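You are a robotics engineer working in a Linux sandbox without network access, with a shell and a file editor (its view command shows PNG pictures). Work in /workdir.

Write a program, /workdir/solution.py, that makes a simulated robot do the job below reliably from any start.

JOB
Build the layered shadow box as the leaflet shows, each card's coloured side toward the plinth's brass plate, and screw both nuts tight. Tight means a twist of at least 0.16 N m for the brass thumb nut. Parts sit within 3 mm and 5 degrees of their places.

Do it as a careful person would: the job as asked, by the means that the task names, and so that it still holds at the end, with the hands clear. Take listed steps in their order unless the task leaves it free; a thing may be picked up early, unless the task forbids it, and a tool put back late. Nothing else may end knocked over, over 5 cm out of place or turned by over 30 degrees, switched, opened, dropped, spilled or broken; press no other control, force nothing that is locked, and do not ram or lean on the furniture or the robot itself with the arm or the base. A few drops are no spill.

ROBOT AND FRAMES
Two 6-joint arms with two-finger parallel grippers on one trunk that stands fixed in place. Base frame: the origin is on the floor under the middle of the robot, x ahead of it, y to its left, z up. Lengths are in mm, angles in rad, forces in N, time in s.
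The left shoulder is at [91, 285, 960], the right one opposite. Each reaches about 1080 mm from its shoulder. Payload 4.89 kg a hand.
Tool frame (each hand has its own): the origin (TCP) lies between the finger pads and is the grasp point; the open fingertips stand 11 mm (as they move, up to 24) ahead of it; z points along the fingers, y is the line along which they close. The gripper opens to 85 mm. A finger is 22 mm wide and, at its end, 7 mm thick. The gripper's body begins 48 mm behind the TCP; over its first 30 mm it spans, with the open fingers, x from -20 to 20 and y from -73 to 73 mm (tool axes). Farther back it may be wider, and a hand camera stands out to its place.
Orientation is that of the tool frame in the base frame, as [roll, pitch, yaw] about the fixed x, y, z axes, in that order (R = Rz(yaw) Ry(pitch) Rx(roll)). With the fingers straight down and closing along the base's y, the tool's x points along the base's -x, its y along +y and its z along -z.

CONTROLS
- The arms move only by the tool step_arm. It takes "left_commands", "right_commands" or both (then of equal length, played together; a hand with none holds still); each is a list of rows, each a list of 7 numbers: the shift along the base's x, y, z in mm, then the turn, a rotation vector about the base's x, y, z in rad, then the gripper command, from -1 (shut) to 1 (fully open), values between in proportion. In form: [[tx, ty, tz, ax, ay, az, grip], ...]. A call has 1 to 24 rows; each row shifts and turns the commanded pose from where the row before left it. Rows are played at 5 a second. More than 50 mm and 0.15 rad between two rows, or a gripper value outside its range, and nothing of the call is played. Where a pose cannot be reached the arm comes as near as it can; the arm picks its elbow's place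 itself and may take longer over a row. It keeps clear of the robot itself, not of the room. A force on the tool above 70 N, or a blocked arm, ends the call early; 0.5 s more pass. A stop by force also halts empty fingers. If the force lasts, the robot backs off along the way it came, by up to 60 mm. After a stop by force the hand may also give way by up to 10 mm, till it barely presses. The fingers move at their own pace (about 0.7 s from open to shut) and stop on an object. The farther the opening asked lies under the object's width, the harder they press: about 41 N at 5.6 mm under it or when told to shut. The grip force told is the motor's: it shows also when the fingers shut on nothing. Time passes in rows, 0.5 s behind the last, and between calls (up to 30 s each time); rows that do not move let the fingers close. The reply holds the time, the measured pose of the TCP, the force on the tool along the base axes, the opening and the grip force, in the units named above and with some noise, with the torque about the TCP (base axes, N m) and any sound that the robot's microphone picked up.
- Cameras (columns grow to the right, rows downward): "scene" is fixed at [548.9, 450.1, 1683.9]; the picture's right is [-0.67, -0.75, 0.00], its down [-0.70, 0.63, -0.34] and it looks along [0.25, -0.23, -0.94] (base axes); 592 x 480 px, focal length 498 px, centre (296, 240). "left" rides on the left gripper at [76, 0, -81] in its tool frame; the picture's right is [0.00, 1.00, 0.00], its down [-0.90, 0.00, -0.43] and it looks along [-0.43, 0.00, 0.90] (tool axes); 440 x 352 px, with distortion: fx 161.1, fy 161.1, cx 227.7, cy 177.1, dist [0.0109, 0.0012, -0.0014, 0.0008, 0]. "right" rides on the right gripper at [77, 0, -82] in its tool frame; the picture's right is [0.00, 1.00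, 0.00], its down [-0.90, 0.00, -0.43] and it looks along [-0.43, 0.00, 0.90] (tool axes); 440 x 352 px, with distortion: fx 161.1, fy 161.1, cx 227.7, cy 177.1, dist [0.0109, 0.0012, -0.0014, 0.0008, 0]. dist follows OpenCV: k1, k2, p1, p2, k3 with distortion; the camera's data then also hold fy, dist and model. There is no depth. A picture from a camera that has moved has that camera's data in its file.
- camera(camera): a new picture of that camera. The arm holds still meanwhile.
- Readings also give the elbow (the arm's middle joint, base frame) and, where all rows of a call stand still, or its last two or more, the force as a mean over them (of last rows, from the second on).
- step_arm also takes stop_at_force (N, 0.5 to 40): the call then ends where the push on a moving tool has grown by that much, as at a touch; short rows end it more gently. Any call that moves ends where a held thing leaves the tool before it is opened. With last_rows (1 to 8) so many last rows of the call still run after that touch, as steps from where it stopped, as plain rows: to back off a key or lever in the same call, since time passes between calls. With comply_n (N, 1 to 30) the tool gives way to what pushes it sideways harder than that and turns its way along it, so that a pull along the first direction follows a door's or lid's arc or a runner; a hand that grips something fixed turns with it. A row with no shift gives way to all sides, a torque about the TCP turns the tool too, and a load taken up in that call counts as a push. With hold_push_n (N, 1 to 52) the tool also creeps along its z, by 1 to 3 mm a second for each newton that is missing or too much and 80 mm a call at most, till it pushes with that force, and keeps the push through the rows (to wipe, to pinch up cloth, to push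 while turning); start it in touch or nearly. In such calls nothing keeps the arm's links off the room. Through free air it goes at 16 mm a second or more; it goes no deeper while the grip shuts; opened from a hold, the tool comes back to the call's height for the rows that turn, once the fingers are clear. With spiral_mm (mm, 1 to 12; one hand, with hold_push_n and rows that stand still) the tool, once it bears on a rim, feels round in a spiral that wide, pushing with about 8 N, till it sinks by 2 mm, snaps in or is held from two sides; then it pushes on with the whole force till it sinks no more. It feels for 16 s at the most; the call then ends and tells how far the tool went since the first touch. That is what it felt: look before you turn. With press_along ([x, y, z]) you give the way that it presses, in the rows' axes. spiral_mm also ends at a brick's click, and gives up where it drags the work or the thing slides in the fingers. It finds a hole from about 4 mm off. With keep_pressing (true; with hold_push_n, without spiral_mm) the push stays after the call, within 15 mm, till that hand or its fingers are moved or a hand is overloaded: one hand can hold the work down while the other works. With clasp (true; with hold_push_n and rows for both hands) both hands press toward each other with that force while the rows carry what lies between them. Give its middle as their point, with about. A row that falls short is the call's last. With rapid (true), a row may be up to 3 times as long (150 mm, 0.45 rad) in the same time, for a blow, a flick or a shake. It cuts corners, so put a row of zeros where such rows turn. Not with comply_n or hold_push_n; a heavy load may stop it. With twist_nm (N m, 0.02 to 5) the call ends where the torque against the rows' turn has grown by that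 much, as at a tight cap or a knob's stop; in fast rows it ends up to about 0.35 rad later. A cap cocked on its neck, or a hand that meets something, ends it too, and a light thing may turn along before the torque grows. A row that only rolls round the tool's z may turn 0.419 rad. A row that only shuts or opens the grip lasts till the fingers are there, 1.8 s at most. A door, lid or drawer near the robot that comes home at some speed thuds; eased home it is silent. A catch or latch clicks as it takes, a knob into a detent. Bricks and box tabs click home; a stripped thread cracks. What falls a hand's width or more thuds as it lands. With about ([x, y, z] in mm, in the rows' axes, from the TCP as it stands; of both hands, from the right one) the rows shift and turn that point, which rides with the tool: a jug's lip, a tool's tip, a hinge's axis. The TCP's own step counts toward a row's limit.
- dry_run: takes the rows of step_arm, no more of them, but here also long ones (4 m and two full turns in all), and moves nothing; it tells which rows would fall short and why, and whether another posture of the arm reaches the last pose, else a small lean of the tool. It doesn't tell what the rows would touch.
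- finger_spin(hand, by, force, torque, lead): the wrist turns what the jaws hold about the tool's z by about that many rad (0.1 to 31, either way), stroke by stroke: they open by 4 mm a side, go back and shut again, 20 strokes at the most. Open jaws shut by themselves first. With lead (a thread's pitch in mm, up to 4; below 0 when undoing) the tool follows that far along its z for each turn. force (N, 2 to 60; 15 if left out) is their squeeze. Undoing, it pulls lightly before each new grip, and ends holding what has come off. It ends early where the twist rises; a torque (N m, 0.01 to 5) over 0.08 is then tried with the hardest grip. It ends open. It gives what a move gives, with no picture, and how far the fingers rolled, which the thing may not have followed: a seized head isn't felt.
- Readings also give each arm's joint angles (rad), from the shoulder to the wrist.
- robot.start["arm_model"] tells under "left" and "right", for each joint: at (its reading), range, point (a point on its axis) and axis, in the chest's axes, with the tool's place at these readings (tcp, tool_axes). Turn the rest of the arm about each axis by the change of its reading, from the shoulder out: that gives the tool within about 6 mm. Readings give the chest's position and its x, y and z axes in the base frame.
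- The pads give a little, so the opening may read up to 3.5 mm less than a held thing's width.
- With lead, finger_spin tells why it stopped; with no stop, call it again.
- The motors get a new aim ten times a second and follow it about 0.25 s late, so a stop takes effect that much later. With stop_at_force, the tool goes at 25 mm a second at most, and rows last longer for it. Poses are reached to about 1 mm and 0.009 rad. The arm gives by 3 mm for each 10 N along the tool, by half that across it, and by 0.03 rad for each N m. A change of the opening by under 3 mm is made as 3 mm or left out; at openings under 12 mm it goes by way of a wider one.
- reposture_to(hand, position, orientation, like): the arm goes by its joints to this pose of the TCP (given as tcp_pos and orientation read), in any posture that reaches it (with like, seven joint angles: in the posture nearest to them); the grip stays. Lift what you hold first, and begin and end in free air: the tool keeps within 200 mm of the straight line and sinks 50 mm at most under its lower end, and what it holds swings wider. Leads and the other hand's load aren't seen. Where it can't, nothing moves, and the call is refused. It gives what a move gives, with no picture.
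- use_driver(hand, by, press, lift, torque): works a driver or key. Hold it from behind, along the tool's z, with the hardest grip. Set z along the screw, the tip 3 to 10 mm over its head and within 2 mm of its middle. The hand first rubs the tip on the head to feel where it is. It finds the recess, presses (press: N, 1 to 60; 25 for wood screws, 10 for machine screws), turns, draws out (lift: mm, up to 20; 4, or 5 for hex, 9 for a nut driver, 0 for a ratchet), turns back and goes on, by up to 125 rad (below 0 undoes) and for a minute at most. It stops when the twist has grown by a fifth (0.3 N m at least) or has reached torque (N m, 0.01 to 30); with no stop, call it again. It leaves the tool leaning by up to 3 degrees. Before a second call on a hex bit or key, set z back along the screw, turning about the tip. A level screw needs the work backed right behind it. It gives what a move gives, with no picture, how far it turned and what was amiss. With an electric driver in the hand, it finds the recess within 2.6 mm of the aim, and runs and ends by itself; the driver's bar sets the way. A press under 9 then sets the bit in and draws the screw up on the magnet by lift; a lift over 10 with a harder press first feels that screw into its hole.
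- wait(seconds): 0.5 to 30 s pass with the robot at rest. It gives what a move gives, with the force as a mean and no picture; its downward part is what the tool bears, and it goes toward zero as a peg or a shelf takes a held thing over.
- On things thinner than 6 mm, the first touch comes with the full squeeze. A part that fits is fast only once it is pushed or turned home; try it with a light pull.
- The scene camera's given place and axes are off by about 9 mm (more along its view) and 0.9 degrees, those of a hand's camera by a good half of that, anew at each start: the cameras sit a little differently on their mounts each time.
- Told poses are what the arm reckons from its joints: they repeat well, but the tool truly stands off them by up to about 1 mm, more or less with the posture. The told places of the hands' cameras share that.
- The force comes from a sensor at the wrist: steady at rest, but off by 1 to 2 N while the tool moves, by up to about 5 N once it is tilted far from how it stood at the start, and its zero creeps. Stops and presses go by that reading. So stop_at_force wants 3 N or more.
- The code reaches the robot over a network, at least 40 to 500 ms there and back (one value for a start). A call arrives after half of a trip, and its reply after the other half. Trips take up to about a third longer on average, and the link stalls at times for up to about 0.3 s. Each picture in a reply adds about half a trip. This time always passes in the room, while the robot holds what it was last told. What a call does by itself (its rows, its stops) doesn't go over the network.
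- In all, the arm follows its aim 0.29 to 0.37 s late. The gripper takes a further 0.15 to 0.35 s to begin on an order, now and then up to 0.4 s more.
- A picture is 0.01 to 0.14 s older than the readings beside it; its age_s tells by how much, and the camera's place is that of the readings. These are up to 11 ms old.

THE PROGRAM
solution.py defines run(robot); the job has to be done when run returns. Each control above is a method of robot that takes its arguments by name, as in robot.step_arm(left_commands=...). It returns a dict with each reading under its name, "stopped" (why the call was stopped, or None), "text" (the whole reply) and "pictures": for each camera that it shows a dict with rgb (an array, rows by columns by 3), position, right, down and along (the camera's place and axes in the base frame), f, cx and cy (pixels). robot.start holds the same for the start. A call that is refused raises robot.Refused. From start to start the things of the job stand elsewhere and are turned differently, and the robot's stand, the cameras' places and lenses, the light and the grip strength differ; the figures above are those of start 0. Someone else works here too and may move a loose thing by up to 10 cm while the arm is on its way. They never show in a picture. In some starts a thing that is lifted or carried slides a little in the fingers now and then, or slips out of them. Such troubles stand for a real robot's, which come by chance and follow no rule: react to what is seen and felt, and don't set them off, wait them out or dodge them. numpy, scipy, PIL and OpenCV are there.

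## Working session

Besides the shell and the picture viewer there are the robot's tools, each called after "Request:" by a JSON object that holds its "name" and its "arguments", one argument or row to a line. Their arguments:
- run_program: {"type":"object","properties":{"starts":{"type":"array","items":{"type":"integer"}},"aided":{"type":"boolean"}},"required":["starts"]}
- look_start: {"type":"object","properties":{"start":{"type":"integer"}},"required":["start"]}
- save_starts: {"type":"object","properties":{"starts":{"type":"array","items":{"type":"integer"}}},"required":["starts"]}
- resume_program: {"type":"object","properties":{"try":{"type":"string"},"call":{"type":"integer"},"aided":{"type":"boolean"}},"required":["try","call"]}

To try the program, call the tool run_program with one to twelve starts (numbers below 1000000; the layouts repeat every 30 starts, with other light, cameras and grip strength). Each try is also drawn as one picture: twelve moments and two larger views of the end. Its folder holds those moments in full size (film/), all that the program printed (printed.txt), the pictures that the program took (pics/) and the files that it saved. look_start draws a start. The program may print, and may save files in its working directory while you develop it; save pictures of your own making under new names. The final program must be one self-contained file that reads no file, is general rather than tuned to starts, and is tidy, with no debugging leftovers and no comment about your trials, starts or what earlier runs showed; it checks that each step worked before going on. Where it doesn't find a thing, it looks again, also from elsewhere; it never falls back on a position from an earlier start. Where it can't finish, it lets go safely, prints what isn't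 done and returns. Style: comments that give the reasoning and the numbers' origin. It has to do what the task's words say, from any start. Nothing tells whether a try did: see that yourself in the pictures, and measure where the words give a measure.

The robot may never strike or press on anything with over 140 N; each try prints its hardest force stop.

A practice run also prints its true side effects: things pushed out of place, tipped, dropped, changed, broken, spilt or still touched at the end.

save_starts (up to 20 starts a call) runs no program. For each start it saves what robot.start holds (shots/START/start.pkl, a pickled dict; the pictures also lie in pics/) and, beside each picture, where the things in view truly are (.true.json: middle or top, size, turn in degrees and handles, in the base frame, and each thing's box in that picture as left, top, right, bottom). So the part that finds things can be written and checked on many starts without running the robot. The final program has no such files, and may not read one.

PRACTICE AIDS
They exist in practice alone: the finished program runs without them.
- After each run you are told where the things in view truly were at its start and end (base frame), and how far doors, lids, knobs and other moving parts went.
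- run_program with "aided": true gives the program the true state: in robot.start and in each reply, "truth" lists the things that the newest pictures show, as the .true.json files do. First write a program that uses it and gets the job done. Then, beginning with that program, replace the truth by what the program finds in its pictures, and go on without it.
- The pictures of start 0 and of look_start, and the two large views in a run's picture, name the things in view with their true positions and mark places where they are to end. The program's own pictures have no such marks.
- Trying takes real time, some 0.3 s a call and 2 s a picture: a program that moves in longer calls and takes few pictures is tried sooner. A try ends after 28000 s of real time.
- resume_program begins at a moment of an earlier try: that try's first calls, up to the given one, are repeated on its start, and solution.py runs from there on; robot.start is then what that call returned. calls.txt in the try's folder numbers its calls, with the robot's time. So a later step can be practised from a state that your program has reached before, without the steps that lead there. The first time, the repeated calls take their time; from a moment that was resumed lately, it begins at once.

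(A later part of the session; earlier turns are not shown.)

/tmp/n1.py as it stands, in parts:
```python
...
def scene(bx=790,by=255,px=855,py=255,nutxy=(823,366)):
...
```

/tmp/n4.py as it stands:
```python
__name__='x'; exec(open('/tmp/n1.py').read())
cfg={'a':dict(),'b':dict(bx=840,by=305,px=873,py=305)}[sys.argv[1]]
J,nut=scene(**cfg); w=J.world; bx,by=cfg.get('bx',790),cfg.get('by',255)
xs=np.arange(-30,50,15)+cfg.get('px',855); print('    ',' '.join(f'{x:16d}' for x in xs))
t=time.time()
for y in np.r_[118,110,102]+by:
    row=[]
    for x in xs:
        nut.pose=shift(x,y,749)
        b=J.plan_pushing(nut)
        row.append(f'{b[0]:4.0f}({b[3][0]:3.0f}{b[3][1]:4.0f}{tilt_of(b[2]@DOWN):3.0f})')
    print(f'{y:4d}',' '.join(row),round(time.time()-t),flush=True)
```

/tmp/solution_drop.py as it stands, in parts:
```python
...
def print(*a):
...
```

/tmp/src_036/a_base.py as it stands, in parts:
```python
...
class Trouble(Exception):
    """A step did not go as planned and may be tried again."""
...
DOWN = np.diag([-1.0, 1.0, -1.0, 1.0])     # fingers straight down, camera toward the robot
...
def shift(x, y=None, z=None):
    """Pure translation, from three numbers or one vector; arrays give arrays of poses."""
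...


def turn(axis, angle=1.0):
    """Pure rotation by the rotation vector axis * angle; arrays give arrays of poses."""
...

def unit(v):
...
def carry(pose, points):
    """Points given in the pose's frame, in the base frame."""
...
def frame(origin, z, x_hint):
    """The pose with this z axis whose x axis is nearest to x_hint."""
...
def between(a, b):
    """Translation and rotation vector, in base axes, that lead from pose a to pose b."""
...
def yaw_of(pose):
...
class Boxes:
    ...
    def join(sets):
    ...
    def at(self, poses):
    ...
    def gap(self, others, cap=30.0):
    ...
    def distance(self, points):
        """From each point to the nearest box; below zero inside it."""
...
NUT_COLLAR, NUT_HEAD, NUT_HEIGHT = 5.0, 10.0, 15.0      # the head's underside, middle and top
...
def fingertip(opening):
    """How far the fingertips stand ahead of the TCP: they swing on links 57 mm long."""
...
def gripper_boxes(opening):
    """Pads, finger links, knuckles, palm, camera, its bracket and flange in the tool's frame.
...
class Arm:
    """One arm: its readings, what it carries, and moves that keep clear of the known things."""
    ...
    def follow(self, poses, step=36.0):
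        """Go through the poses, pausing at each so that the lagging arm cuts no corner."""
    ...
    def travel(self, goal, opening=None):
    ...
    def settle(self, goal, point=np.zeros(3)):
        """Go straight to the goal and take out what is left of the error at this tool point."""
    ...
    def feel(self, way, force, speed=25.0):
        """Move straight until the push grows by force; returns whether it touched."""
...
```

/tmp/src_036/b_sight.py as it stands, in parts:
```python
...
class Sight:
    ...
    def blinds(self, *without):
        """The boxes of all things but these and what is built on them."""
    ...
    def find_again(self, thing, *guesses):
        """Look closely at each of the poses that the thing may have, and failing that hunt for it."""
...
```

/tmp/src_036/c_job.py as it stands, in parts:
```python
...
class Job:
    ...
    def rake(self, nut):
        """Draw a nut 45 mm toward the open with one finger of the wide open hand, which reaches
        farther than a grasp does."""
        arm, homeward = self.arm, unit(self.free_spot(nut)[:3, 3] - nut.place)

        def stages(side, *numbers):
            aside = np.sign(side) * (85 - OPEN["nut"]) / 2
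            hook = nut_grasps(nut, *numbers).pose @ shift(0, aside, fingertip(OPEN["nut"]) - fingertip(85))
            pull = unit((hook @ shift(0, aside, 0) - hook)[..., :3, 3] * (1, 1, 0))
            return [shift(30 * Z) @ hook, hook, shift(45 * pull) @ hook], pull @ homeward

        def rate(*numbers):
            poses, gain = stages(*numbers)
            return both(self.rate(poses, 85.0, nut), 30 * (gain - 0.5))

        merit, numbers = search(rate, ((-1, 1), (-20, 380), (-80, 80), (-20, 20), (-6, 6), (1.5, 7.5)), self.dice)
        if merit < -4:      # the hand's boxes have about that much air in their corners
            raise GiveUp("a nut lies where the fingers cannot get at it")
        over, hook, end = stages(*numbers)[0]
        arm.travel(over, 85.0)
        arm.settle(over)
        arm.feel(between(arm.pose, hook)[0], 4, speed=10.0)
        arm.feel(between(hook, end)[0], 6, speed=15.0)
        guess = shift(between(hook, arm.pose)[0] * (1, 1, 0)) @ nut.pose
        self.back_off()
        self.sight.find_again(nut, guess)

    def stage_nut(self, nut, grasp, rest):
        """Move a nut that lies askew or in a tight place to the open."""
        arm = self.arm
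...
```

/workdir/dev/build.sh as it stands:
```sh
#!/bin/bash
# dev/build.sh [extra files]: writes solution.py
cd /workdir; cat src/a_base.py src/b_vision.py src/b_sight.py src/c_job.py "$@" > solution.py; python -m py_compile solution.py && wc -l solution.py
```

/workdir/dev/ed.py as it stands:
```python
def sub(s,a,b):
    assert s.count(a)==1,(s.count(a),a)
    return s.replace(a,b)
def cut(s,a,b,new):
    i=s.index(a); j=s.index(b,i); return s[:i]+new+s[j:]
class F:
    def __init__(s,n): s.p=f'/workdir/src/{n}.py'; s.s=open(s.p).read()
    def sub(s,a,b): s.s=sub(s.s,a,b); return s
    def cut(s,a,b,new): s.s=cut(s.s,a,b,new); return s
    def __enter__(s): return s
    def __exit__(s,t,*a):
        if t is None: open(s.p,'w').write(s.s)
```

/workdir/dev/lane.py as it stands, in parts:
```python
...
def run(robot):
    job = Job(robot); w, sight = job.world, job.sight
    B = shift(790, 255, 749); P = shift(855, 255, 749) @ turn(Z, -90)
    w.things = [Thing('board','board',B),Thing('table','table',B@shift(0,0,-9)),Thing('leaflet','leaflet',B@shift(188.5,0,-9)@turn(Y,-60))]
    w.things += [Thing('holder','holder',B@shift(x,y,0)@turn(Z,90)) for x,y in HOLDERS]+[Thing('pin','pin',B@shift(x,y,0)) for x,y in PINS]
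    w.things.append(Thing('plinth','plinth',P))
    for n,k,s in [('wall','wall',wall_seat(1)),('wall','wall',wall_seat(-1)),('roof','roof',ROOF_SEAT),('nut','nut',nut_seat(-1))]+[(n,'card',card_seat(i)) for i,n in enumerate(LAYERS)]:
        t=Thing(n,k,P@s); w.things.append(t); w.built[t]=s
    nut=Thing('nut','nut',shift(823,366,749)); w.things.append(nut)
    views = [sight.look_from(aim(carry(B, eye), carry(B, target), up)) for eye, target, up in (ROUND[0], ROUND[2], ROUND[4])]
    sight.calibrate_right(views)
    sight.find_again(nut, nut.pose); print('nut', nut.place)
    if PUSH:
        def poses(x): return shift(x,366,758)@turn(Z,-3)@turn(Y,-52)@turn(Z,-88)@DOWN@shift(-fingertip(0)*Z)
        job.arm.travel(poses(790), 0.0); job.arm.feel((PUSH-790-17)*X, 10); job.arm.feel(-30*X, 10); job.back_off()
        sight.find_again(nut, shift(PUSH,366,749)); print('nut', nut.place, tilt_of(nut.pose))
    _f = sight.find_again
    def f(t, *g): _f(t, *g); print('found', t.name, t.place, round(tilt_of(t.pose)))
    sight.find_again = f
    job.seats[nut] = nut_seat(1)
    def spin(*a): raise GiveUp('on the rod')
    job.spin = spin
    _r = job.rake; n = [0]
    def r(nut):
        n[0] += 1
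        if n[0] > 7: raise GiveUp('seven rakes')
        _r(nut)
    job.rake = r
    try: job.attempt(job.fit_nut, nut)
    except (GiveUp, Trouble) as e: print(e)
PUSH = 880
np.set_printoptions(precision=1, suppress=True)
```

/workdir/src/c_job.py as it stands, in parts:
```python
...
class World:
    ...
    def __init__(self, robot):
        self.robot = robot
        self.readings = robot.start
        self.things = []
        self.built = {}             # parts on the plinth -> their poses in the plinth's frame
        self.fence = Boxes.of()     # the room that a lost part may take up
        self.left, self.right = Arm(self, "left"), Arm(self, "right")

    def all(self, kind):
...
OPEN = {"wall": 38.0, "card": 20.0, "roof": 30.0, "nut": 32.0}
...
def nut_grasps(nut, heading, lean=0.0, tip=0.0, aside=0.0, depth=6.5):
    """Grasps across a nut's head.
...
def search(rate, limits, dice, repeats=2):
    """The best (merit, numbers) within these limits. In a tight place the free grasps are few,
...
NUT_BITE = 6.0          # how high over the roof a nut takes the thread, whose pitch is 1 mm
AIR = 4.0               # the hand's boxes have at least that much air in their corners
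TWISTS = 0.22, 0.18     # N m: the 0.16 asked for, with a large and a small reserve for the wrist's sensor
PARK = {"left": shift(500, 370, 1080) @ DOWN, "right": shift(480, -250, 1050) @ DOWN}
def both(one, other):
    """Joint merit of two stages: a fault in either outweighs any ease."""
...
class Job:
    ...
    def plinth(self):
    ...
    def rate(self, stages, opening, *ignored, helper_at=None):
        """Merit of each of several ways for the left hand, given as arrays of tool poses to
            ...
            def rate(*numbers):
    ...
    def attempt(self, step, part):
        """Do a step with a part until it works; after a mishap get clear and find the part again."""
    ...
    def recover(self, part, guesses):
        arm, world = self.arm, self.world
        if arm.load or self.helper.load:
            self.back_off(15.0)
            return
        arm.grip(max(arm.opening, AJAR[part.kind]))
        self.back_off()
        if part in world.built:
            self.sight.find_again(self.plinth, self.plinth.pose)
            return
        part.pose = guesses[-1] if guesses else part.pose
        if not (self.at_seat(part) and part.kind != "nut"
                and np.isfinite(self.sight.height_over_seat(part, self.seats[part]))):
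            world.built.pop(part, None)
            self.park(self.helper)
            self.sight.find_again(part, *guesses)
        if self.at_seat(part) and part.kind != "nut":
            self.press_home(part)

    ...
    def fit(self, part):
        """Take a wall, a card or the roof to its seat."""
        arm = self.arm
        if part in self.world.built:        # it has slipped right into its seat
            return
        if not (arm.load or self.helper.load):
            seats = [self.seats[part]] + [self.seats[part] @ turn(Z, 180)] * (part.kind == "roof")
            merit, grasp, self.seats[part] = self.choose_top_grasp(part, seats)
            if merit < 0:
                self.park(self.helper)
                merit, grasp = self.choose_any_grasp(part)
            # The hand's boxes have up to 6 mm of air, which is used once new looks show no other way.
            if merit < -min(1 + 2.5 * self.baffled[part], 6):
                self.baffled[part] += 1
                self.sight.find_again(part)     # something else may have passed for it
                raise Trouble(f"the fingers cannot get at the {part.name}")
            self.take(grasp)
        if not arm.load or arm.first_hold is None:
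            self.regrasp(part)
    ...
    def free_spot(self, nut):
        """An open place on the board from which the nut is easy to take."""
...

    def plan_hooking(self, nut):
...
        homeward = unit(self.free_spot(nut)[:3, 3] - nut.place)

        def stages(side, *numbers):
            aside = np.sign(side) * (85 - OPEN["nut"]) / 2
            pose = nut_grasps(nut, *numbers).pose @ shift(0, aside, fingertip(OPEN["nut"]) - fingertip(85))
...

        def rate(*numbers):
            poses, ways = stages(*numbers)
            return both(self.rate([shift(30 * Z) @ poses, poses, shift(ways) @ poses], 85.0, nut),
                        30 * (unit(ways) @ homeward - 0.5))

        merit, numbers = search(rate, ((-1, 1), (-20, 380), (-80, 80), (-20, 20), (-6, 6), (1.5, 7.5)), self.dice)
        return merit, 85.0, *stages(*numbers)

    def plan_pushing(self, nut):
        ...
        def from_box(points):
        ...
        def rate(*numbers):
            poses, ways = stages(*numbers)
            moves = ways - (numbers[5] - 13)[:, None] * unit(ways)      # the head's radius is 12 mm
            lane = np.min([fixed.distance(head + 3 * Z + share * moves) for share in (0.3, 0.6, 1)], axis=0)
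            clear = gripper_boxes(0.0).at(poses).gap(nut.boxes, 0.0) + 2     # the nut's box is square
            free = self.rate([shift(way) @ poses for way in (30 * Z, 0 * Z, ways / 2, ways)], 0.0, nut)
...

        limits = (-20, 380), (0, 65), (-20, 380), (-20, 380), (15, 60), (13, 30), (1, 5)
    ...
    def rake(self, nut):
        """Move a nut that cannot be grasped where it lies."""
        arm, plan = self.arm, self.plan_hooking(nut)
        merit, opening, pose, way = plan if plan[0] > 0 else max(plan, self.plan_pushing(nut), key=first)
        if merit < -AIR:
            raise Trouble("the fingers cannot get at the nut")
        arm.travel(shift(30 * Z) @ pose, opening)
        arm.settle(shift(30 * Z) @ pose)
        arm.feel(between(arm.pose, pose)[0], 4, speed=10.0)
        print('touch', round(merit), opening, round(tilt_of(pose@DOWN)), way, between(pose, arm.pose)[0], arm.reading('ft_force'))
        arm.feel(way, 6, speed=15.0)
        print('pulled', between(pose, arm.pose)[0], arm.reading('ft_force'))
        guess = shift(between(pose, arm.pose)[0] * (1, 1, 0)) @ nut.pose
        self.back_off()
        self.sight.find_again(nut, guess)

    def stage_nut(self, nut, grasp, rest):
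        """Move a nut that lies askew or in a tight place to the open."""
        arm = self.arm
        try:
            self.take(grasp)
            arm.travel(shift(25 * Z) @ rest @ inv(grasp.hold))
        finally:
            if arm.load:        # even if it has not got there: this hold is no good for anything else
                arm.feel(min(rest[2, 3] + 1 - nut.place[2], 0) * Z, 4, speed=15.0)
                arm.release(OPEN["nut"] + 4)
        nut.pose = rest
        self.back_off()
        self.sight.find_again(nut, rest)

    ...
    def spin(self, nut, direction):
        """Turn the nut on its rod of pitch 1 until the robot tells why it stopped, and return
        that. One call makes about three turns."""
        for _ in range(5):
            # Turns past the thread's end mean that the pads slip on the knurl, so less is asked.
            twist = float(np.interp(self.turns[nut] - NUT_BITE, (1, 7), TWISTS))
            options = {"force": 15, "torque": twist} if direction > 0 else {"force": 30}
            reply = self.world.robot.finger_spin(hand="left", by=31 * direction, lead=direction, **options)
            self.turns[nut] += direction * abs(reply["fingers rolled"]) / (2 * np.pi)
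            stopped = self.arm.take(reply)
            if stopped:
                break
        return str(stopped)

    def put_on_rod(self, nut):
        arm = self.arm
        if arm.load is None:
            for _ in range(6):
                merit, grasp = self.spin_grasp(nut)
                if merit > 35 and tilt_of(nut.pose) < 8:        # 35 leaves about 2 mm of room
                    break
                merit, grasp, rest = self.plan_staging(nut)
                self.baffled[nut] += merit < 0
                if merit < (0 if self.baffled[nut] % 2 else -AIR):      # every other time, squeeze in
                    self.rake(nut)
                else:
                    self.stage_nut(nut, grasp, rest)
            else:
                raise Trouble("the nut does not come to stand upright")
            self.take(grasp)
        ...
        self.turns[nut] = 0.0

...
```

```bash
cd /workdir; export OMP_NUM_THREADS=1 OPENBLAS_NUM_THREADS=1; python - <<'E'
exec(open('/workdir/dev/ed.py').read())
with F('c_job') as f:
    f.sub('''                self.baffled[nut] += merit < 0
                if merit < (0 if self.baffled[nut] % 2 else -AIR):      # every other time, squeeze in
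                    self.rake(nut)
''','''                if merit < 0:
                    self.rake(nut)
''')
    f.sub('''AIR = 4.0               # the hand's boxes have at least that much air in their corners
''','')
    f.sub('''    def plan_hooking(self, nut):
''','''    def rate_raking(self, nut, opening, poses, ways):
        """Down and along, the hand feels its way, so a fault counts less there than at the start."""
        start = self.rate([shift(30 * Z) @ poses], opening, nut)
        return both(4 * np.minimum(start, 0), self.rate([shift(s * ways) @ poses for s in (0, 0.5, 1)], opening, nut))

    def plan_hooking(self, nut):
''')
    f.sub('''            return both(self.rate([shift(30 * Z) @ poses, poses, shift(ways) @ poses], 85.0, nut),
                        30 * (unit(ways) @ homeward - 0.5))
''','''            return both(self.rate_raking(nut, 85.0, poses, ways), 30 * (unit(ways) @ homeward - 0.5))
''')
    f.sub('''            free = self.rate([shift(way) @ poses for way in (30 * Z, 0 * Z, ways / 2, ways)], 0.0, nut)
            return both(both(free, np.minimum(lane - 12, clear)), 2 * (from_box(head + moves) - from_box(head) - 5))
''','''            return both(both(self.rate_raking(nut, 0.0, poses, ways), np.minimum(lane - 12, clear)),
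                        2 * (from_box(head + moves) - from_box(head) - 5))
''')
s=open('src/c_job.py').read()
a=s.index("        if merit < -AIR:"); b=s.index('    def stage_nut(self')
s=s[:a]+'''        if merit < -4:      # the hand's boxes have about that much air in their corners
            raise Trouble("the fingers cannot get at the nut")
        over = shift(30 * Z) @ pose
        arm.travel(over, opening)
        arm.settle(over)
        arm.feel(between(arm.pose, pose)[0], 4, speed=10.0)
        down = arm.pose
        arm.feel(way, 6, speed=15.0)
        guess = shift(between(down, arm.pose)[0]) @ nut.pose
        arm.follow([down, over], step=10.0)     # back as it came: it may be under the roof's overhang
        self.sight.find_again(nut, guess)

'''+s[b:]
open('src/c_job.py','w').write(s)
E
awk 'length>116' src/*.py
(timeout 570 python /tmp/n4.py a > /tmp/n2a.txt 2>&1 &  timeout 570 python /tmp/n4.py b > /tmp/n2b.txt 2>&1; wait); cat /tmp/n2a.txt /tmp/n2b.txt; sed -i 's/^PUSH = 880/PUSH = 0/' dev/lane.py; dev/build.sh dev/lane.py
```

```text
        return both(4 * np.minimum(start, 0), self.rate([shift(s * ways) @ poses for s in (0, 0.5, 1)], opening, nut))
                  825              840              855              870              885              900
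 373   53( 31  11 56)   53( 23   9 54)   46( 29   8 56)   34( 28  10 48)  -10( 50   2 51)  -12(-45  12 12) 15
 365   65( 28  16 56)   53( 36  13 58)   -1( 29   6 54)   -3( 24   5 60)  -11( 20  -0 58)  -12(-28  11 15) 42
 357   54( 43  16 59)   -1( 26   9 58)  -10( 46   8 61)   -9( 12  -9 58)  -21(-10 -11  8)  -16( -3 -15 15) 63
                  843              858              873              888              903              918
 423   63( 42  15 51)   52( 35  13 49)   45( 19   7 56)   -0( 29  11 55)  -10(  6 -14 18)  -10( -2 -15 14) 20
 415   64( 53  19 49)   35( 25  13 64)   -0( 56   7 48)   -3( 22   5 59)  -17( -4 -14 11)  -12(-44   9 13) 44
 407   57( 44  16 53)   -0( 29  11 59)   -7(  7 -13 58)  -13( 15  -3 58)  -16(-49   6 15)  -14(-49   8 15) 65
2871 solution.py
```

Request:
{"name": "resume_program", "arguments": {
  "try": "036_start450",
  "call": 341
}}

```text
start 450: the program ran to its end; ended at 1222 s after 90 calls; force stops 0; side effects: none; picture: runs/045_start450/film.png
truly, at the start (base frame, mm): weighted plinth middle [855.0, 255.0, 820.0], turned -90.0 degrees; grooved side wall middle [719.0, 73.0, 799.0], turned 180.0 degrees; grooved side wall middle [659.0, 73.0, 799.0], turned 0.0 degrees; yellow sky card middle [790.0, 437.0, 799.0], turned -90.0 degrees; pink mountain card middle [795.0, 73.0, 799.0], turned -90.0 degrees; purple hill card middle [930.0, 437.0, 799.0], turned -90.0 degrees; blue sail card middle [930.0, 73.0, 799.0], turned -90.0 degrees; green tree card middle [860.0, 437.0, 799.0], turned -90.0 degrees; black grass card middle [720.0, 437.0, 799.0], turned -90.0 degrees; clear pane middle [862.0, 73.0, 799.0], turned -90.0 degrees; crested roof middle [694.0, 255.0, 768.0], turned -90.0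 degrees; brass thumb nut middle [635.0, 558.0, 747.0], turned 175.0 degrees; brass thumb nut middle [822.0, 420.0, 756.0], turned 10.0 degrees
truly, at the end (base frame, mm): weighted plinth middle [855.0, 255.0, 820.0], turned -90.0 degrees; grooved side wall middle [855.0, 188.0, 819.0], turned 90.0 degrees; grooved side wall middle [855.0, 322.0, 819.0], turned -90.0 degrees; yellow sky card middle [897.0, 255.0, 819.0], turned -90.0 degrees; pink mountain card middle [883.0, 256.0, 819.0], turned -90.0 degrees; purple hill card middle [869.0, 256.0, 819.0], turned -90.0 degrees; blue sail card middle [855.0, 255.0, 819.0], turned -90.0 degrees; green tree card middle [841.0, 256.0, 819.0], turned -90.0 degrees; black grass card middle [827.0, 256.0, 819.0], turned -90.0 degrees; clear pane middle [813.0, 255.0, 819.0], turned -90.0 degrees; crested roof middle [855.0, 255.0, 889.0], turned -89.0 degrees; brass thumb nut middle [855.0, 325.0, 885.0], turned 25.0 degrees; brass thumb nut middle [882.0, 381.0, 756.0], turned 7.0 degrees; cream project board middle [790.0, 255.0, 754.0], turned -90.0 degrees; shadow box leaflet middle [1079.0, 255.0, 873.0], turned -90.0 degrees
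nut [821.5 366.3 749. ]
found nut [828.1 368.  749. ] 0
found nut [844.9 373.7 749. ] 0
found nut [852.3 375.1 749. ] 0
found nut [871.8 379.8 749. ] 0
found nut [881.9 380.9 749. ] 0
Trying again, because the fingers cannot get at the nut.
found nut [881.6 381.6 749. ] 0
Trying again, because the fingers cannot get at the nut.
found nut [881.4 381.6 749. ] 0
seven rakes
```

```bash
cd /workdir; export OMP_NUM_THREADS=1 OPENBLAS_NUM_THREADS=1; python - <<'E'
s=open('src/c_job.py').read()
a=s.index("    def rate_raking(self"); b=s.index('    def stage_nut(self')
s=s[:a]+'''    def rate_raking(self, nut, opening, poses, ways):
        """Down and along, the hand feels its way, so a fault counts less there than at the start."""
        start = self.rate([shift(30 * Z) @ poses], opening, nut)
        felt = self.rate([shift(share * ways) @ poses for share in (0, 0.5, 1)], opening, nut)
        return both(4 * np.minimum(start, 0), felt)

    def plan_hooking(self, nut, homeward):
        """The best (merit, opening, tool pose, way) for drawing a nut 45 mm toward the open with
        one finger of the wide open hand, which reaches farther than a grasp does."""
        def stages(side, *numbers):
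            aside = np.sign(side) * (85 - OPEN["nut"]) / 2
            pose = nut_grasps(nut, *numbers).pose @ shift(0, aside, fingertip(OPEN["nut"]) - fingertip(85))
            return pose, 45 * unit((pose @ shift(0, aside, 0) - pose)[..., :3, 3] * (1, 1, 0))

        def rate(*numbers):
            poses, ways = stages(*numbers)
            return both(self.rate_raking(nut, 85.0, poses, ways), 30 * (unit(ways) @ homeward - 0.5))

        merit, numbers = search(rate, ((-1, 1), (-20, 380), (-80, 80), (-20, 20), (-6, 6), (1.5, 7.5)), self.dice)
        return merit, 85.0, *stages(*numbers)

    def plan_sweeping(self, nut, course):
        """The same for sweeping it along about this course with the shut fingers, which fit into the
        lane between the box and the holders. Their lowest edge goes down behind the nut's head."""
        head, fixed = carry(nut.pose, NUT_HEAD * Z), self.sight.blinds(nut)

        def stages(behind, under, veer, length, heading, lean, roll):
            pose = turn(Z, heading) @ turn(Y, lean) @ turn(Z, roll) @ DOWN
            lowest = fingertip(0) * Z - (11, 7.5, 0) * np.clip(8 * pose[..., 2, :3], -1, 1)
            edge = frame(head, Z, course) @ turn(Z, veer) @ shift(-behind, 0, -under)
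            way = (edge @ shift(behind - 12 + length, 0, 0) - edge)[..., :3, 3]
            return shift(edge[..., :3, 3]) @ pose @ shift(-lowest), way

        def rate(*numbers):
            poses, ways = stages(*numbers)
            moves = numbers[3][:, None] * unit(ways)
            # The head's radius is 12 mm; its box is square and has 2 mm to spare on average.
            lane = np.min([fixed.distance(head + 3 * Z + share * moves) for share in (0.3, 0.6, 1)], axis=0) - 12
            clear = gripper_boxes(0.0).at(poses).gap(nut.boxes, 0.0) + 2
            return both(both(self.rate_raking(nut, 0.0, poses, ways), np.minimum(lane, clear)), moves @ course)

        limits = (13, 30), (1, 5), (-35, 35), (25, 60), (-20, 380), (0, 65), (-20, 380)
        merit, numbers = search(rate, limits, self.dice)
        return merit, 0.0, *stages(*numbers)

    def rake(self, nut):
        """Move a nut that cannot be grasped where it lies: toward the open, or else on past the box."""
        arm, homeward = self.arm, unit((self.free_spot(nut)[:3, 3] - nut.place) * (1, 1, 0))
        onward = unit((nut.place - self.plinth.place) * (1, 1, 0) + 200 * X)
        plans = self.plan_hooking(nut, homeward), self.plan_sweeping(nut, homeward), self.plan_sweeping(nut, onward)
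        merit, opening, pose, way = max(plans, key=lambda plan: min(plan[0], -1))
        if merit < -4:      # the hand's boxes have about that much air in their corners
            raise Trouble("the fingers cannot get at the nut")
        over = shift(30 * Z) @ pose
        arm.travel(over, opening)
        arm.settle(over)
        arm.feel(between(arm.pose, pose)[0], 4, speed=10.0)
        down = arm.pose
        arm.feel(way, 6, speed=15.0)
        guess = shift(between(down, arm.pose)[0]) @ nut.pose
        arm.follow([down, over], step=10.0)     # back as it came: it may be under the roof's overhang
        self.sight.find_again(nut, guess)

'''+s[b:]
open('src/c_job.py','w').write(s)
E
awk 'length>116' src/*.py; grep -n "^def frame" -A10 src/a_base.py
cat > /tmp/n4.py <<'E'
__name__='x'; exec(open('/tmp/n1.py').read())
cfg={'a':dict(),'b':dict(bx=840,by=305,px=873,py=305)}[sys.argv[1]]
J,nut=scene(**cfg); w=J.world; bx,by=cfg.get('bx',790),cfg.get('by',255)
xs=np.arange(-45,40,15)+cfg.get('px',855); print('    ',' '.join(f'{x:26d}' for x in xs))
t=time.time()
for y in np.r_[120,110,102]+by:
    row=[]
    for x in xs:
        nut.pose=shift(x,y,749); h=unit((J.free_spot(nut)[:3,3]-nut.place)*(1,1,0)); o=unit((nut.place - J.plinth.place) * (1, 1, 0) + 200 * X)
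        row.append(''.join(f'{b[0]:4.0f}({b[3][0]:3.0f}{b[3][1]:4.0f})' for b in (J.plan_sweeping(nut,h),J.plan_sweeping(nut,o))))
    print(f'{y:4d}',' '.join(row),round(time.time()-t),flush=True)
E
(timeout 570 python /tmp/n4.py a > /tmp/n2a.txt 2>&1 &  timeout 570 python /tmp/n4.py b > /tmp/n2b.txt 2>&1; wait); cat /tmp/n2a.txt /tmp/n2b.txt
```

```text
75:def frame(origin, z, x_hint):
76-    """The pose with this z axis whose x axis is nearest to x_hint."""
77-    pose = shift(origin)
78-    pose[:3, 2] = unit(np.asarray(z, float))
79-    pose[:3, 1] = unit(np.cross(pose[:3, 2], x_hint))
80-    pose[:3, 0] = np.cross(pose[:3, 1], pose[:3, 2])
81-    return pose
82-
83-
84-def between(a, b):
85-    """Translation and rotation vector, in base axes, that lead from pose a to pose b."""
                            810                        825                        840                        855                        870                        885
 375  107(-68 -36)  83( 37  33)   74(-37 -23)  90( 54   5)   -3(-30 -15)  75( 35   6)   -3(-38 -15)  66( 40   3)   -3(-28 -28)  -1( 68   0)   -8(-33 -24)  -1( 54  -1) 55
 365  106(-66 -27)  82( 34  28)   65(-31 -13)  84( 51   8)   -1(-39 -12)  77( 53   6)  -16(-40   1)  65( 36   3)  -14(-61  -0)  -2( 52   9)  -15(-47   2)  -7( 55  -2) 105
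 357   -0(-68  -9)  91( 65  16)   -2(-56  -9)  84( 56   4)   -8(-32  -9)  66( 42   5)  -21(-71  -2)  -3( 37  -3)  -18(-47  -2)  -5( 35  -2)  -15(-39  -4) -12( 64  -1) 159
                            828                        843                        858                        873                        888                        903
 425  104(-67 -36)  90( 54  10)  101(-63 -38)  89( 45  13)   67(-40 -23)  77( 37  14)   63(-29 -29)  70( 41   6)   -5(-60 -23)  62( 46  -4)  -11(-62   2)  -1( 63  -3) 40
 415  103(-64 -37) 105( 65  27)   94(-72 -20)  79( 40   6)   65(-46  -7)  84( 57  13)  -14(-50  -1)  61( 43   0)  -12(-39   1)  -0( 47   2)  -13(-45  -8)  -8( 76  -1) 77
 407   -0(-64  -9)  84( 52  29)   -3(-35  -7)  70( 32  11)  -14(-37  -2)  -0( 35   3)  -16(-73   2)  -1( 35  -3)  -15(-48   2)  -4( 33  -2)  -14(-71  -2) -12( 47   3) 138
```

```bash
cd /workdir; export OMP_NUM_THREADS=1 OPENBLAS_NUM_THREADS=1; python - <<'E'
exec(open('/workdir/dev/ed.py').read())
with F('c_job') as f:
    f.sub('''    def plan_sweeping(self, nut, course):
        """The same for sweeping it along about this course with the shut fingers, which fit into the
        lane between the box and the holders. Their lowest edge goes down behind the nut's head."""
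''','''    def plan_sweeping(self, nut, homeward):
        """The same with the shut fingers, which fit into the lane between the box and the holders.
        Their lowest edge goes down behind the nut's head."""
''')
    f.sub("frame(head, Z, course)","frame(head, Z, homeward)")
    f.sub("moves @ course)","moves @ homeward)")
    f.sub('''        """Move a nut that cannot be grasped where it lies: toward the open, or else on past the box."""
''','''        """Draw a nut that cannot be grasped where it lies toward the open."""
''')
    f.sub('''        onward = unit((nut.place - self.plinth.place) * (1, 1, 0) + 200 * X)
        plans = self.plan_hooking(nut, homeward), self.plan_sweeping(nut, homeward), self.plan_sweeping(nut, onward)
        merit, opening, pose, way = max(plans, key=lambda plan: min(plan[0], -1))
''','''        plan = self.plan_hooking(nut, homeward)
        merit, opening, pose, way = plan if plan[0] > 0 else max(plan, self.plan_sweeping(nut, homeward), key=first)
''')
E
awk 'length>116' src/*.py; dev/build.sh dev/lane.py
```

```text
2867 solution.py
```

Request:
{"name": "resume_program", "arguments": {
  "try": "036_start450",
  "call": 341
}}

```text
start 450: the program ran to its end; ended at 1045 s after 59 calls; force stops 0; side effects: scene nut1 is still touched; picture: runs/046_start450/film.png
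truly, at the start (base frame, mm): weighted plinth middle [855.0, 255.0, 820.0], turned -90.0 degrees; grooved side wall middle [719.0, 73.0, 799.0], turned 180.0 degrees; grooved side wall middle [659.0, 73.0, 799.0], turned 0.0 degrees; yellow sky card middle [790.0, 437.0, 799.0], turned -90.0 degrees; pink mountain card middle [795.0, 73.0, 799.0], turned -90.0 degrees; purple hill card middle [930.0, 437.0, 799.0], turned -90.0 degrees; blue sail card middle [930.0, 73.0, 799.0], turned -90.0 degrees; green tree card middle [860.0, 437.0, 799.0], turned -90.0 degrees; black grass card middle [720.0, 437.0, 799.0], turned -90.0 degrees; clear pane middle [862.0, 73.0, 799.0], turned -90.0 degrees; crested roof middle [694.0, 255.0, 768.0], turned -90.0 degrees; brass thumb nut middle [635.0, 558.0, 747.0], turned 175.0 degrees; brass thumb nut middle [822.0, 420.0, 756.0], turned 10.0 degrees
truly, at the end (base frame, mm): weighted plinth middle [855.0, 254.0, 820.0], turned -90.0 degrees; grooved side wall middle [855.0, 188.0, 819.0], turned 90.0 degrees; grooved side wall middle [855.0, 322.0, 819.0], turned -90.0 degrees; yellow sky card middle [897.0, 254.0, 819.0], turned -90.0 degrees; pink mountain card middle [883.0, 255.0, 819.0], turned -90.0 degrees; purple hill card middle [869.0, 255.0, 819.0], turned -90.0 degrees; blue sail card middle [855.0, 254.0, 819.0], turned -90.0 degrees; green tree card middle [841.0, 255.0, 819.0], turned -90.0 degrees; black grass card middle [827.0, 255.0, 819.0], turned -90.0 degrees; clear pane middle [813.0, 255.0, 819.0], turned -90.0 degrees; crested roof middle [855.0, 254.0, 889.0], turned -90.0 degrees; brass thumb nut middle [856.0, 324.0, 885.0], turned 25.0 degrees; brass thumb nut middle [855.0, 184.0,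 891.0], turned 17.0 degrees; cream project board middle [790.0, 255.0, 754.0], turned -90.0 degrees; shadow box leaflet middle [1079.0, 255.0, 873.0], turned -90.0 degrees
nut [821.5 366.3 749. ]
found nut [783.8 350.7 749. ] 0
found nut [670.4 255.4 749. ] 0
on the rod
```

```bash
cd /workdir; export OMP_NUM_THREADS=1 OPENBLAS_NUM_THREADS=1; python - <<'E'
exec(open('/workdir/dev/ed.py').read())
with F('a_base') as f:
    f.sub('''        if stopped:
            raise Trouble(f"the {self.hand} arm was {stopped}")
''','''        if stopped:
            self.world.jolted = True
            raise Trouble(f"the {self.hand} arm was {stopped}")
''')
with F('c_job') as f:
    f.sub('''        self.left, self.right = Arm(self, "left"), Arm(self, "right")
''','''        self.jolted = False         # whether an arm has run into something, which may be the box
        self.left, self.right = Arm(self, "left"), Arm(self, "right")
''')
    f.sub('''        if part in world.built:
            self.sight.find_again(self.plinth, self.plinth.pose)
            return
''','''        if part in world.built or world.jolted:
            world.jolted = False
            self.sight.find_again(self.plinth, self.plinth.pose)
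        if part in world.built:
            return
''')
s=open('dev/lane.py').read()
s=s.replace("    sight.find_again(nut, nut.pose); print('nut', nut.place)\n","")
s=s.replace("    try: job.attempt(","    w.jolted = True; nut.pose = shift(760,340,749); job.taken_from[nut] = nut.pose; job.recover(nut, [nut.pose]); print(yaw_of(job.plinth.pose))\n    try: job.attempt(")
s=s.replace("    views = [","    job.arm.follow([shift(90*Z)@job.arm.pose]); views = [")
open('dev/jolt.py','w').write(s)
E
dev/build.sh dev/jolt.py
```

```text
2871 solution.py
```

Request:
{"name": "resume_program", "arguments": {
  "try": "043_start450",
  "call": 435
}}

```text
start 450: the program ran to its end; ended at 1470 s after 165 calls; force stops 3, the hardest at 102 N; side effects: scene roof is still touched; picture: runs/047_start450/film.png
truly, at the start (base frame, mm): weighted plinth middle [855.0, 255.0, 820.0], turned -90.0 degrees; grooved side wall middle [719.0, 73.0, 799.0], turned 180.0 degrees; grooved side wall middle [659.0, 73.0, 799.0], turned 0.0 degrees; yellow sky card middle [790.0, 437.0, 799.0], turned -90.0 degrees; pink mountain card middle [795.0, 73.0, 799.0], turned -90.0 degrees; purple hill card middle [930.0, 437.0, 799.0], turned -90.0 degrees; blue sail card middle [930.0, 73.0, 799.0], turned -90.0 degrees; green tree card middle [860.0, 437.0, 799.0], turned -90.0 degrees; black grass card middle [720.0, 437.0, 799.0], turned -90.0 degrees; clear pane middle [862.0, 73.0, 799.0], turned -90.0 degrees; crested roof middle [694.0, 255.0, 768.0], turned -90.0 degrees; brass thumb nut middle [635.0, 558.0, 747.0], turned 175.0 degrees; brass thumb nut middle [822.0, 420.0, 756.0], turned 10.0 degrees
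truly, at the end (base frame, mm): weighted plinth middle [775.0, 291.0, 830.0], turned -68.0 degrees; grooved side wall middle [799.0, 229.0, 834.0], turned 112.0 degrees; grooved side wall middle [750.0, 354.0, 825.0], turned -69.0 degrees; yellow sky card middle [814.0, 307.0, 825.0], turned -68.0 degrees; pink mountain card middle [801.0, 302.0, 826.0], turned -68.0 degrees; purple hill card middle [788.0, 297.0, 828.0], turned -68.0 degrees; blue sail card middle [775.0, 292.0, 829.0], turned -68.0 degrees; green tree card middle [762.0, 287.0, 830.0], turned -68.0 degrees; black grass card middle [749.0, 282.0, 832.0], turned -68.0 degrees; clear pane middle [736.0, 277.0, 833.0], turned -68.0 degrees; crested roof middle [779.0, 298.0, 899.0], turned -68.0 degrees; brass thumb nut middle [754.0, 363.0, 890.0], turned 50.0 degrees; brass thumb nut middle [699.0, 291.0, 757.0], turned -86.0 degrees; cream project board middle [792.0, 255.0, 754.0], turned -90.0 degrees; shadow box leaflet middle [1079.0, 255.0, 873.0], turned -90.0 degrees
found plinth [855. 255. 749.] 0
found nut [729.5 339.7 761. ] 90
-89.99999999999999
Trying again, because the left arm was stopped in row 10 (left hand): the force on the tool passed its limit at 88 N (the readings are from after the stop); the commanded pose is now the measured one.
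found plinth [855. 255. 749.] 0
found nut [695.2 288.9 749. ] 0
Trying again, because the fingers met something on their way to the nut.
Trying again, because the left arm was stopped in row 3 (left hand): the held thing left the tool; the commanded pose is now the measured one.
found plinth [855. 255. 749.] 0
found nut [695.9 288.1 749. ] 0
Trying again, because the fingers met something on their way to the nut.
found nut [702.3 292.9 749. ] 0
Trying again, because the fingers met something on their way to the nut.
found nut [702.1 292.8 749. ] 0
Trying again, because the fingers met something on their way to the nut.
found nut [700.1 295.3 749. ] 0
Trying again, because the fingers met something on their way to the nut.
found nut [702.2 289.8 749. ] 0
Trying again, because the fingers met something on their way to the nut.
found nut [707.1 284.4 758.7] 71
Trying again, because the fingers met something on their way to the nut.
found nut [706.5 285.7 752.1] 32
Trying again, because the left arm was stopped in row 3 (left hand): the force on the tool passed its limit at 102 N (the readings are from after the stop); the commanded pose is now the measured one.
ten attempts with the nut have failed
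```

```bash
cd /workdir; wc -l src/*.py; grep -n "jolted" src/*.py; cat dev/build.sh; ls runs | tail -15
```

```text
   491 src/a_base.py
   797 src/b_sight.py
   537 src/b_vision.py
  1011 src/c_job.py
  2836 total
src/a_base.py:455:            self.world.jolted = True
src/c_job.py:15:        self.jolted = False         # whether an arm has run into something, which may be the box
src/c_job.py:518:        if part in world.built or world.jolted:
src/c_job.py:519:            world.jolted = False
#!/bin/bash
# dev/build.sh [extra files]: writes solution.py
cd /workdir; cat src/a_base.py src/b_vision.py src/b_sight.py src/c_job.py "$@" > solution.py; python -m py_compile solution.py && wc -l solution.py
036_start468
036_start471
036_start474
036_start477
037_start450
038_start450
039_start450
040_start450
041_start450
042_start450
043_start450
044_start450
045_start450
046_start450
047_start450
```

```bash
cd /workdir; diff -u /tmp/src_036/a_base.py src/a_base.py; diff -u /tmp/src_036/b_vision.py src/b_vision.py; diff -u /tmp/src_036/b_sight.py src/b_sight.py;  diff -u /tmp/src_036/c_job.py src/c_job.py
```

```text
--- /tmp/src_036/a_base.py	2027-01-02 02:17:28.881352669 +0000
+++ src/a_base.py	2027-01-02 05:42:39.559344176 +0000
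@@ -452,6 +452,7 @@
             rows += self.rows(*between(a, b), step) + self.rows()
         stopped = self.play(rows)
         if stopped:
+            self.world.jolted = True
             raise Trouble(f"the {self.hand} arm was {stopped}")
         if max(map(norm, between(self.pose, poses[-1]))) > 10:
             raise NoWay(f"the {self.hand} arm fell short of its goal")
--- /tmp/src_036/c_job.py	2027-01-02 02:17:28.881403919 +0000
+++ src/c_job.py	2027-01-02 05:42:39.559605706 +0000
@@ -12,6 +12,7 @@
         self.things = []
         self.built = {}             # parts on the plinth -> their poses in the plinth's frame
         self.fence = Boxes.of()     # the room that a lost part may take up
+        self.jolted = False         # whether an arm has run into something, which may be the box
         self.left, self.right = Arm(self, "left"), Arm(self, "right")
 
     def all(self, kind):
@@ -514,8 +515,10 @@
             return
         arm.grip(max(arm.opening, AJAR[part.kind]))
         self.back_off()
-        if part in world.built:
+        if part in world.built or world.jolted:
+            world.jolted = False
             self.sight.find_again(self.plinth, self.plinth.pose)
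+        if part in world.built:
             return
         part.pose = guesses[-1] if guesses else part.pose
         if not (self.at_seat(part) and part.kind != "nut"
@@ -782,31 +785,66 @@
                 break
         return plan
 
-    def rake(self, nut):
-        """Draw a nut 45 mm toward the open with one finger of the wide open hand, which reaches
-        farther than a grasp does."""
-        arm, homeward = self.arm, unit(self.free_spot(nut)[:3, 3] - nut.place)
-
+    def rate_raking(self, nut, opening, poses, ways):
+        """Down and along, the hand feels its way, so a fault counts less there than at the start."""
+        start = self.rate([shift(30 * Z) @ poses], opening, nut)
+        felt = self.rate([shift(share * ways) @ poses for share in (0, 0.5, 1)], opening, nut)
+        return both(4 * np.minimum(start, 0), felt)
+
+    def plan_hooking(self, nut, homeward):
+        """The best (merit, opening, tool pose, way) for drawing a nut 45 mm toward the open with
+        one finger of the wide open hand, which reaches farther than a grasp does."""
         def stages(side, *numbers):
             aside = np.sign(side) * (85 - OPEN["nut"]) / 2
-            hook = nut_grasps(nut, *numbers).pose @ shift(0, aside, fingertip(OPEN["nut"]) - fingertip(85))
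-            pull = unit((hook @ shift(0, aside, 0) - hook)[..., :3, 3] * (1, 1, 0))
-            return [shift(30 * Z) @ hook, hook, shift(45 * pull) @ hook], pull @ homeward
+            pose = nut_grasps(nut, *numbers).pose @ shift(0, aside, fingertip(OPEN["nut"]) - fingertip(85))
+            return pose, 45 * unit((pose @ shift(0, aside, 0) - pose)[..., :3, 3] * (1, 1, 0))
 
         def rate(*numbers):
-            poses, gain = stages(*numbers)
-            return both(self.rate(poses, 85.0, nut), 30 * (gain - 0.5))
+            poses, ways = stages(*numbers)
+            return both(self.rate_raking(nut, 85.0, poses, ways), 30 * (unit(ways) @ homeward - 0.5))
 
         merit, numbers = search(rate, ((-1, 1), (-20, 380), (-80, 80), (-20, 20), (-6, 6), (1.5, 7.5)), self.dice)
+        return merit, 85.0, *stages(*numbers)
+
+    def plan_sweeping(self, nut, homeward):
+        """The same with the shut fingers, which fit into the lane between the box and the holders.
+        Their lowest edge goes down behind the nut's head."""
+        head, fixed = carry(nut.pose, NUT_HEAD * Z), self.sight.blinds(nut)
+
+        def stages(behind, under, veer, length, heading, lean, roll):
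+            pose = turn(Z, heading) @ turn(Y, lean) @ turn(Z, roll) @ DOWN
+            lowest = fingertip(0) * Z - (11, 7.5, 0) * np.clip(8 * pose[..., 2, :3], -1, 1)
+            edge = frame(head, Z, homeward) @ turn(Z, veer) @ shift(-behind, 0, -under)
+            way = (edge @ shift(behind - 12 + length, 0, 0) - edge)[..., :3, 3]
+            return shift(edge[..., :3, 3]) @ pose @ shift(-lowest), way
+
+        def rate(*numbers):
+            poses, ways = stages(*numbers)
+            moves = numbers[3][:, None] * unit(ways)
+            # The head's radius is 12 mm; its box is square and has 2 mm to spare on average.
+            lane = np.min([fixed.distance(head + 3 * Z + share * moves) for share in (0.3, 0.6, 1)], axis=0) - 12
+            clear = gripper_boxes(0.0).at(poses).gap(nut.boxes, 0.0) + 2
+            return both(both(self.rate_raking(nut, 0.0, poses, ways), np.minimum(lane, clear)), moves @ homeward)
+
+        limits = (13, 30), (1, 5), (-35, 35), (25, 60), (-20, 380), (0, 65), (-20, 380)
+        merit, numbers = search(rate, limits, self.dice)
+        return merit, 0.0, *stages(*numbers)
+
+    def rake(self, nut):
+        """Draw a nut that cannot be grasped where it lies toward the open."""
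+        arm, homeward = self.arm, unit((self.free_spot(nut)[:3, 3] - nut.place) * (1, 1, 0))
+        plan = self.plan_hooking(nut, homeward)
+        merit, opening, pose, way = plan if plan[0] > 0 else max(plan, self.plan_sweeping(nut, homeward), key=first)
         if merit < -4:      # the hand's boxes have about that much air in their corners
-            raise GiveUp("a nut lies where the fingers cannot get at it")
-        over, hook, end = stages(*numbers)[0]
-        arm.travel(over, 85.0)
+            raise Trouble("the fingers cannot get at the nut")
+        over = shift(30 * Z) @ pose
+        arm.travel(over, opening)
         arm.settle(over)
-        arm.feel(between(arm.pose, hook)[0], 4, speed=10.0)
-        arm.feel(between(hook, end)[0], 6, speed=15.0)
-        guess = shift(between(hook, arm.pose)[0] * (1, 1, 0)) @ nut.pose
-        self.back_off()
+        arm.feel(between(arm.pose, pose)[0], 4, speed=10.0)
+        down = arm.pose
+        arm.feel(way, 6, speed=15.0)
+        guess = shift(between(down, arm.pose)[0]) @ nut.pose
+        arm.follow([down, over], step=10.0)     # back as it came: it may be under the roof's overhang
         self.sight.find_again(nut, guess)
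 
     def stage_nut(self, nut, grasp, rest):
```

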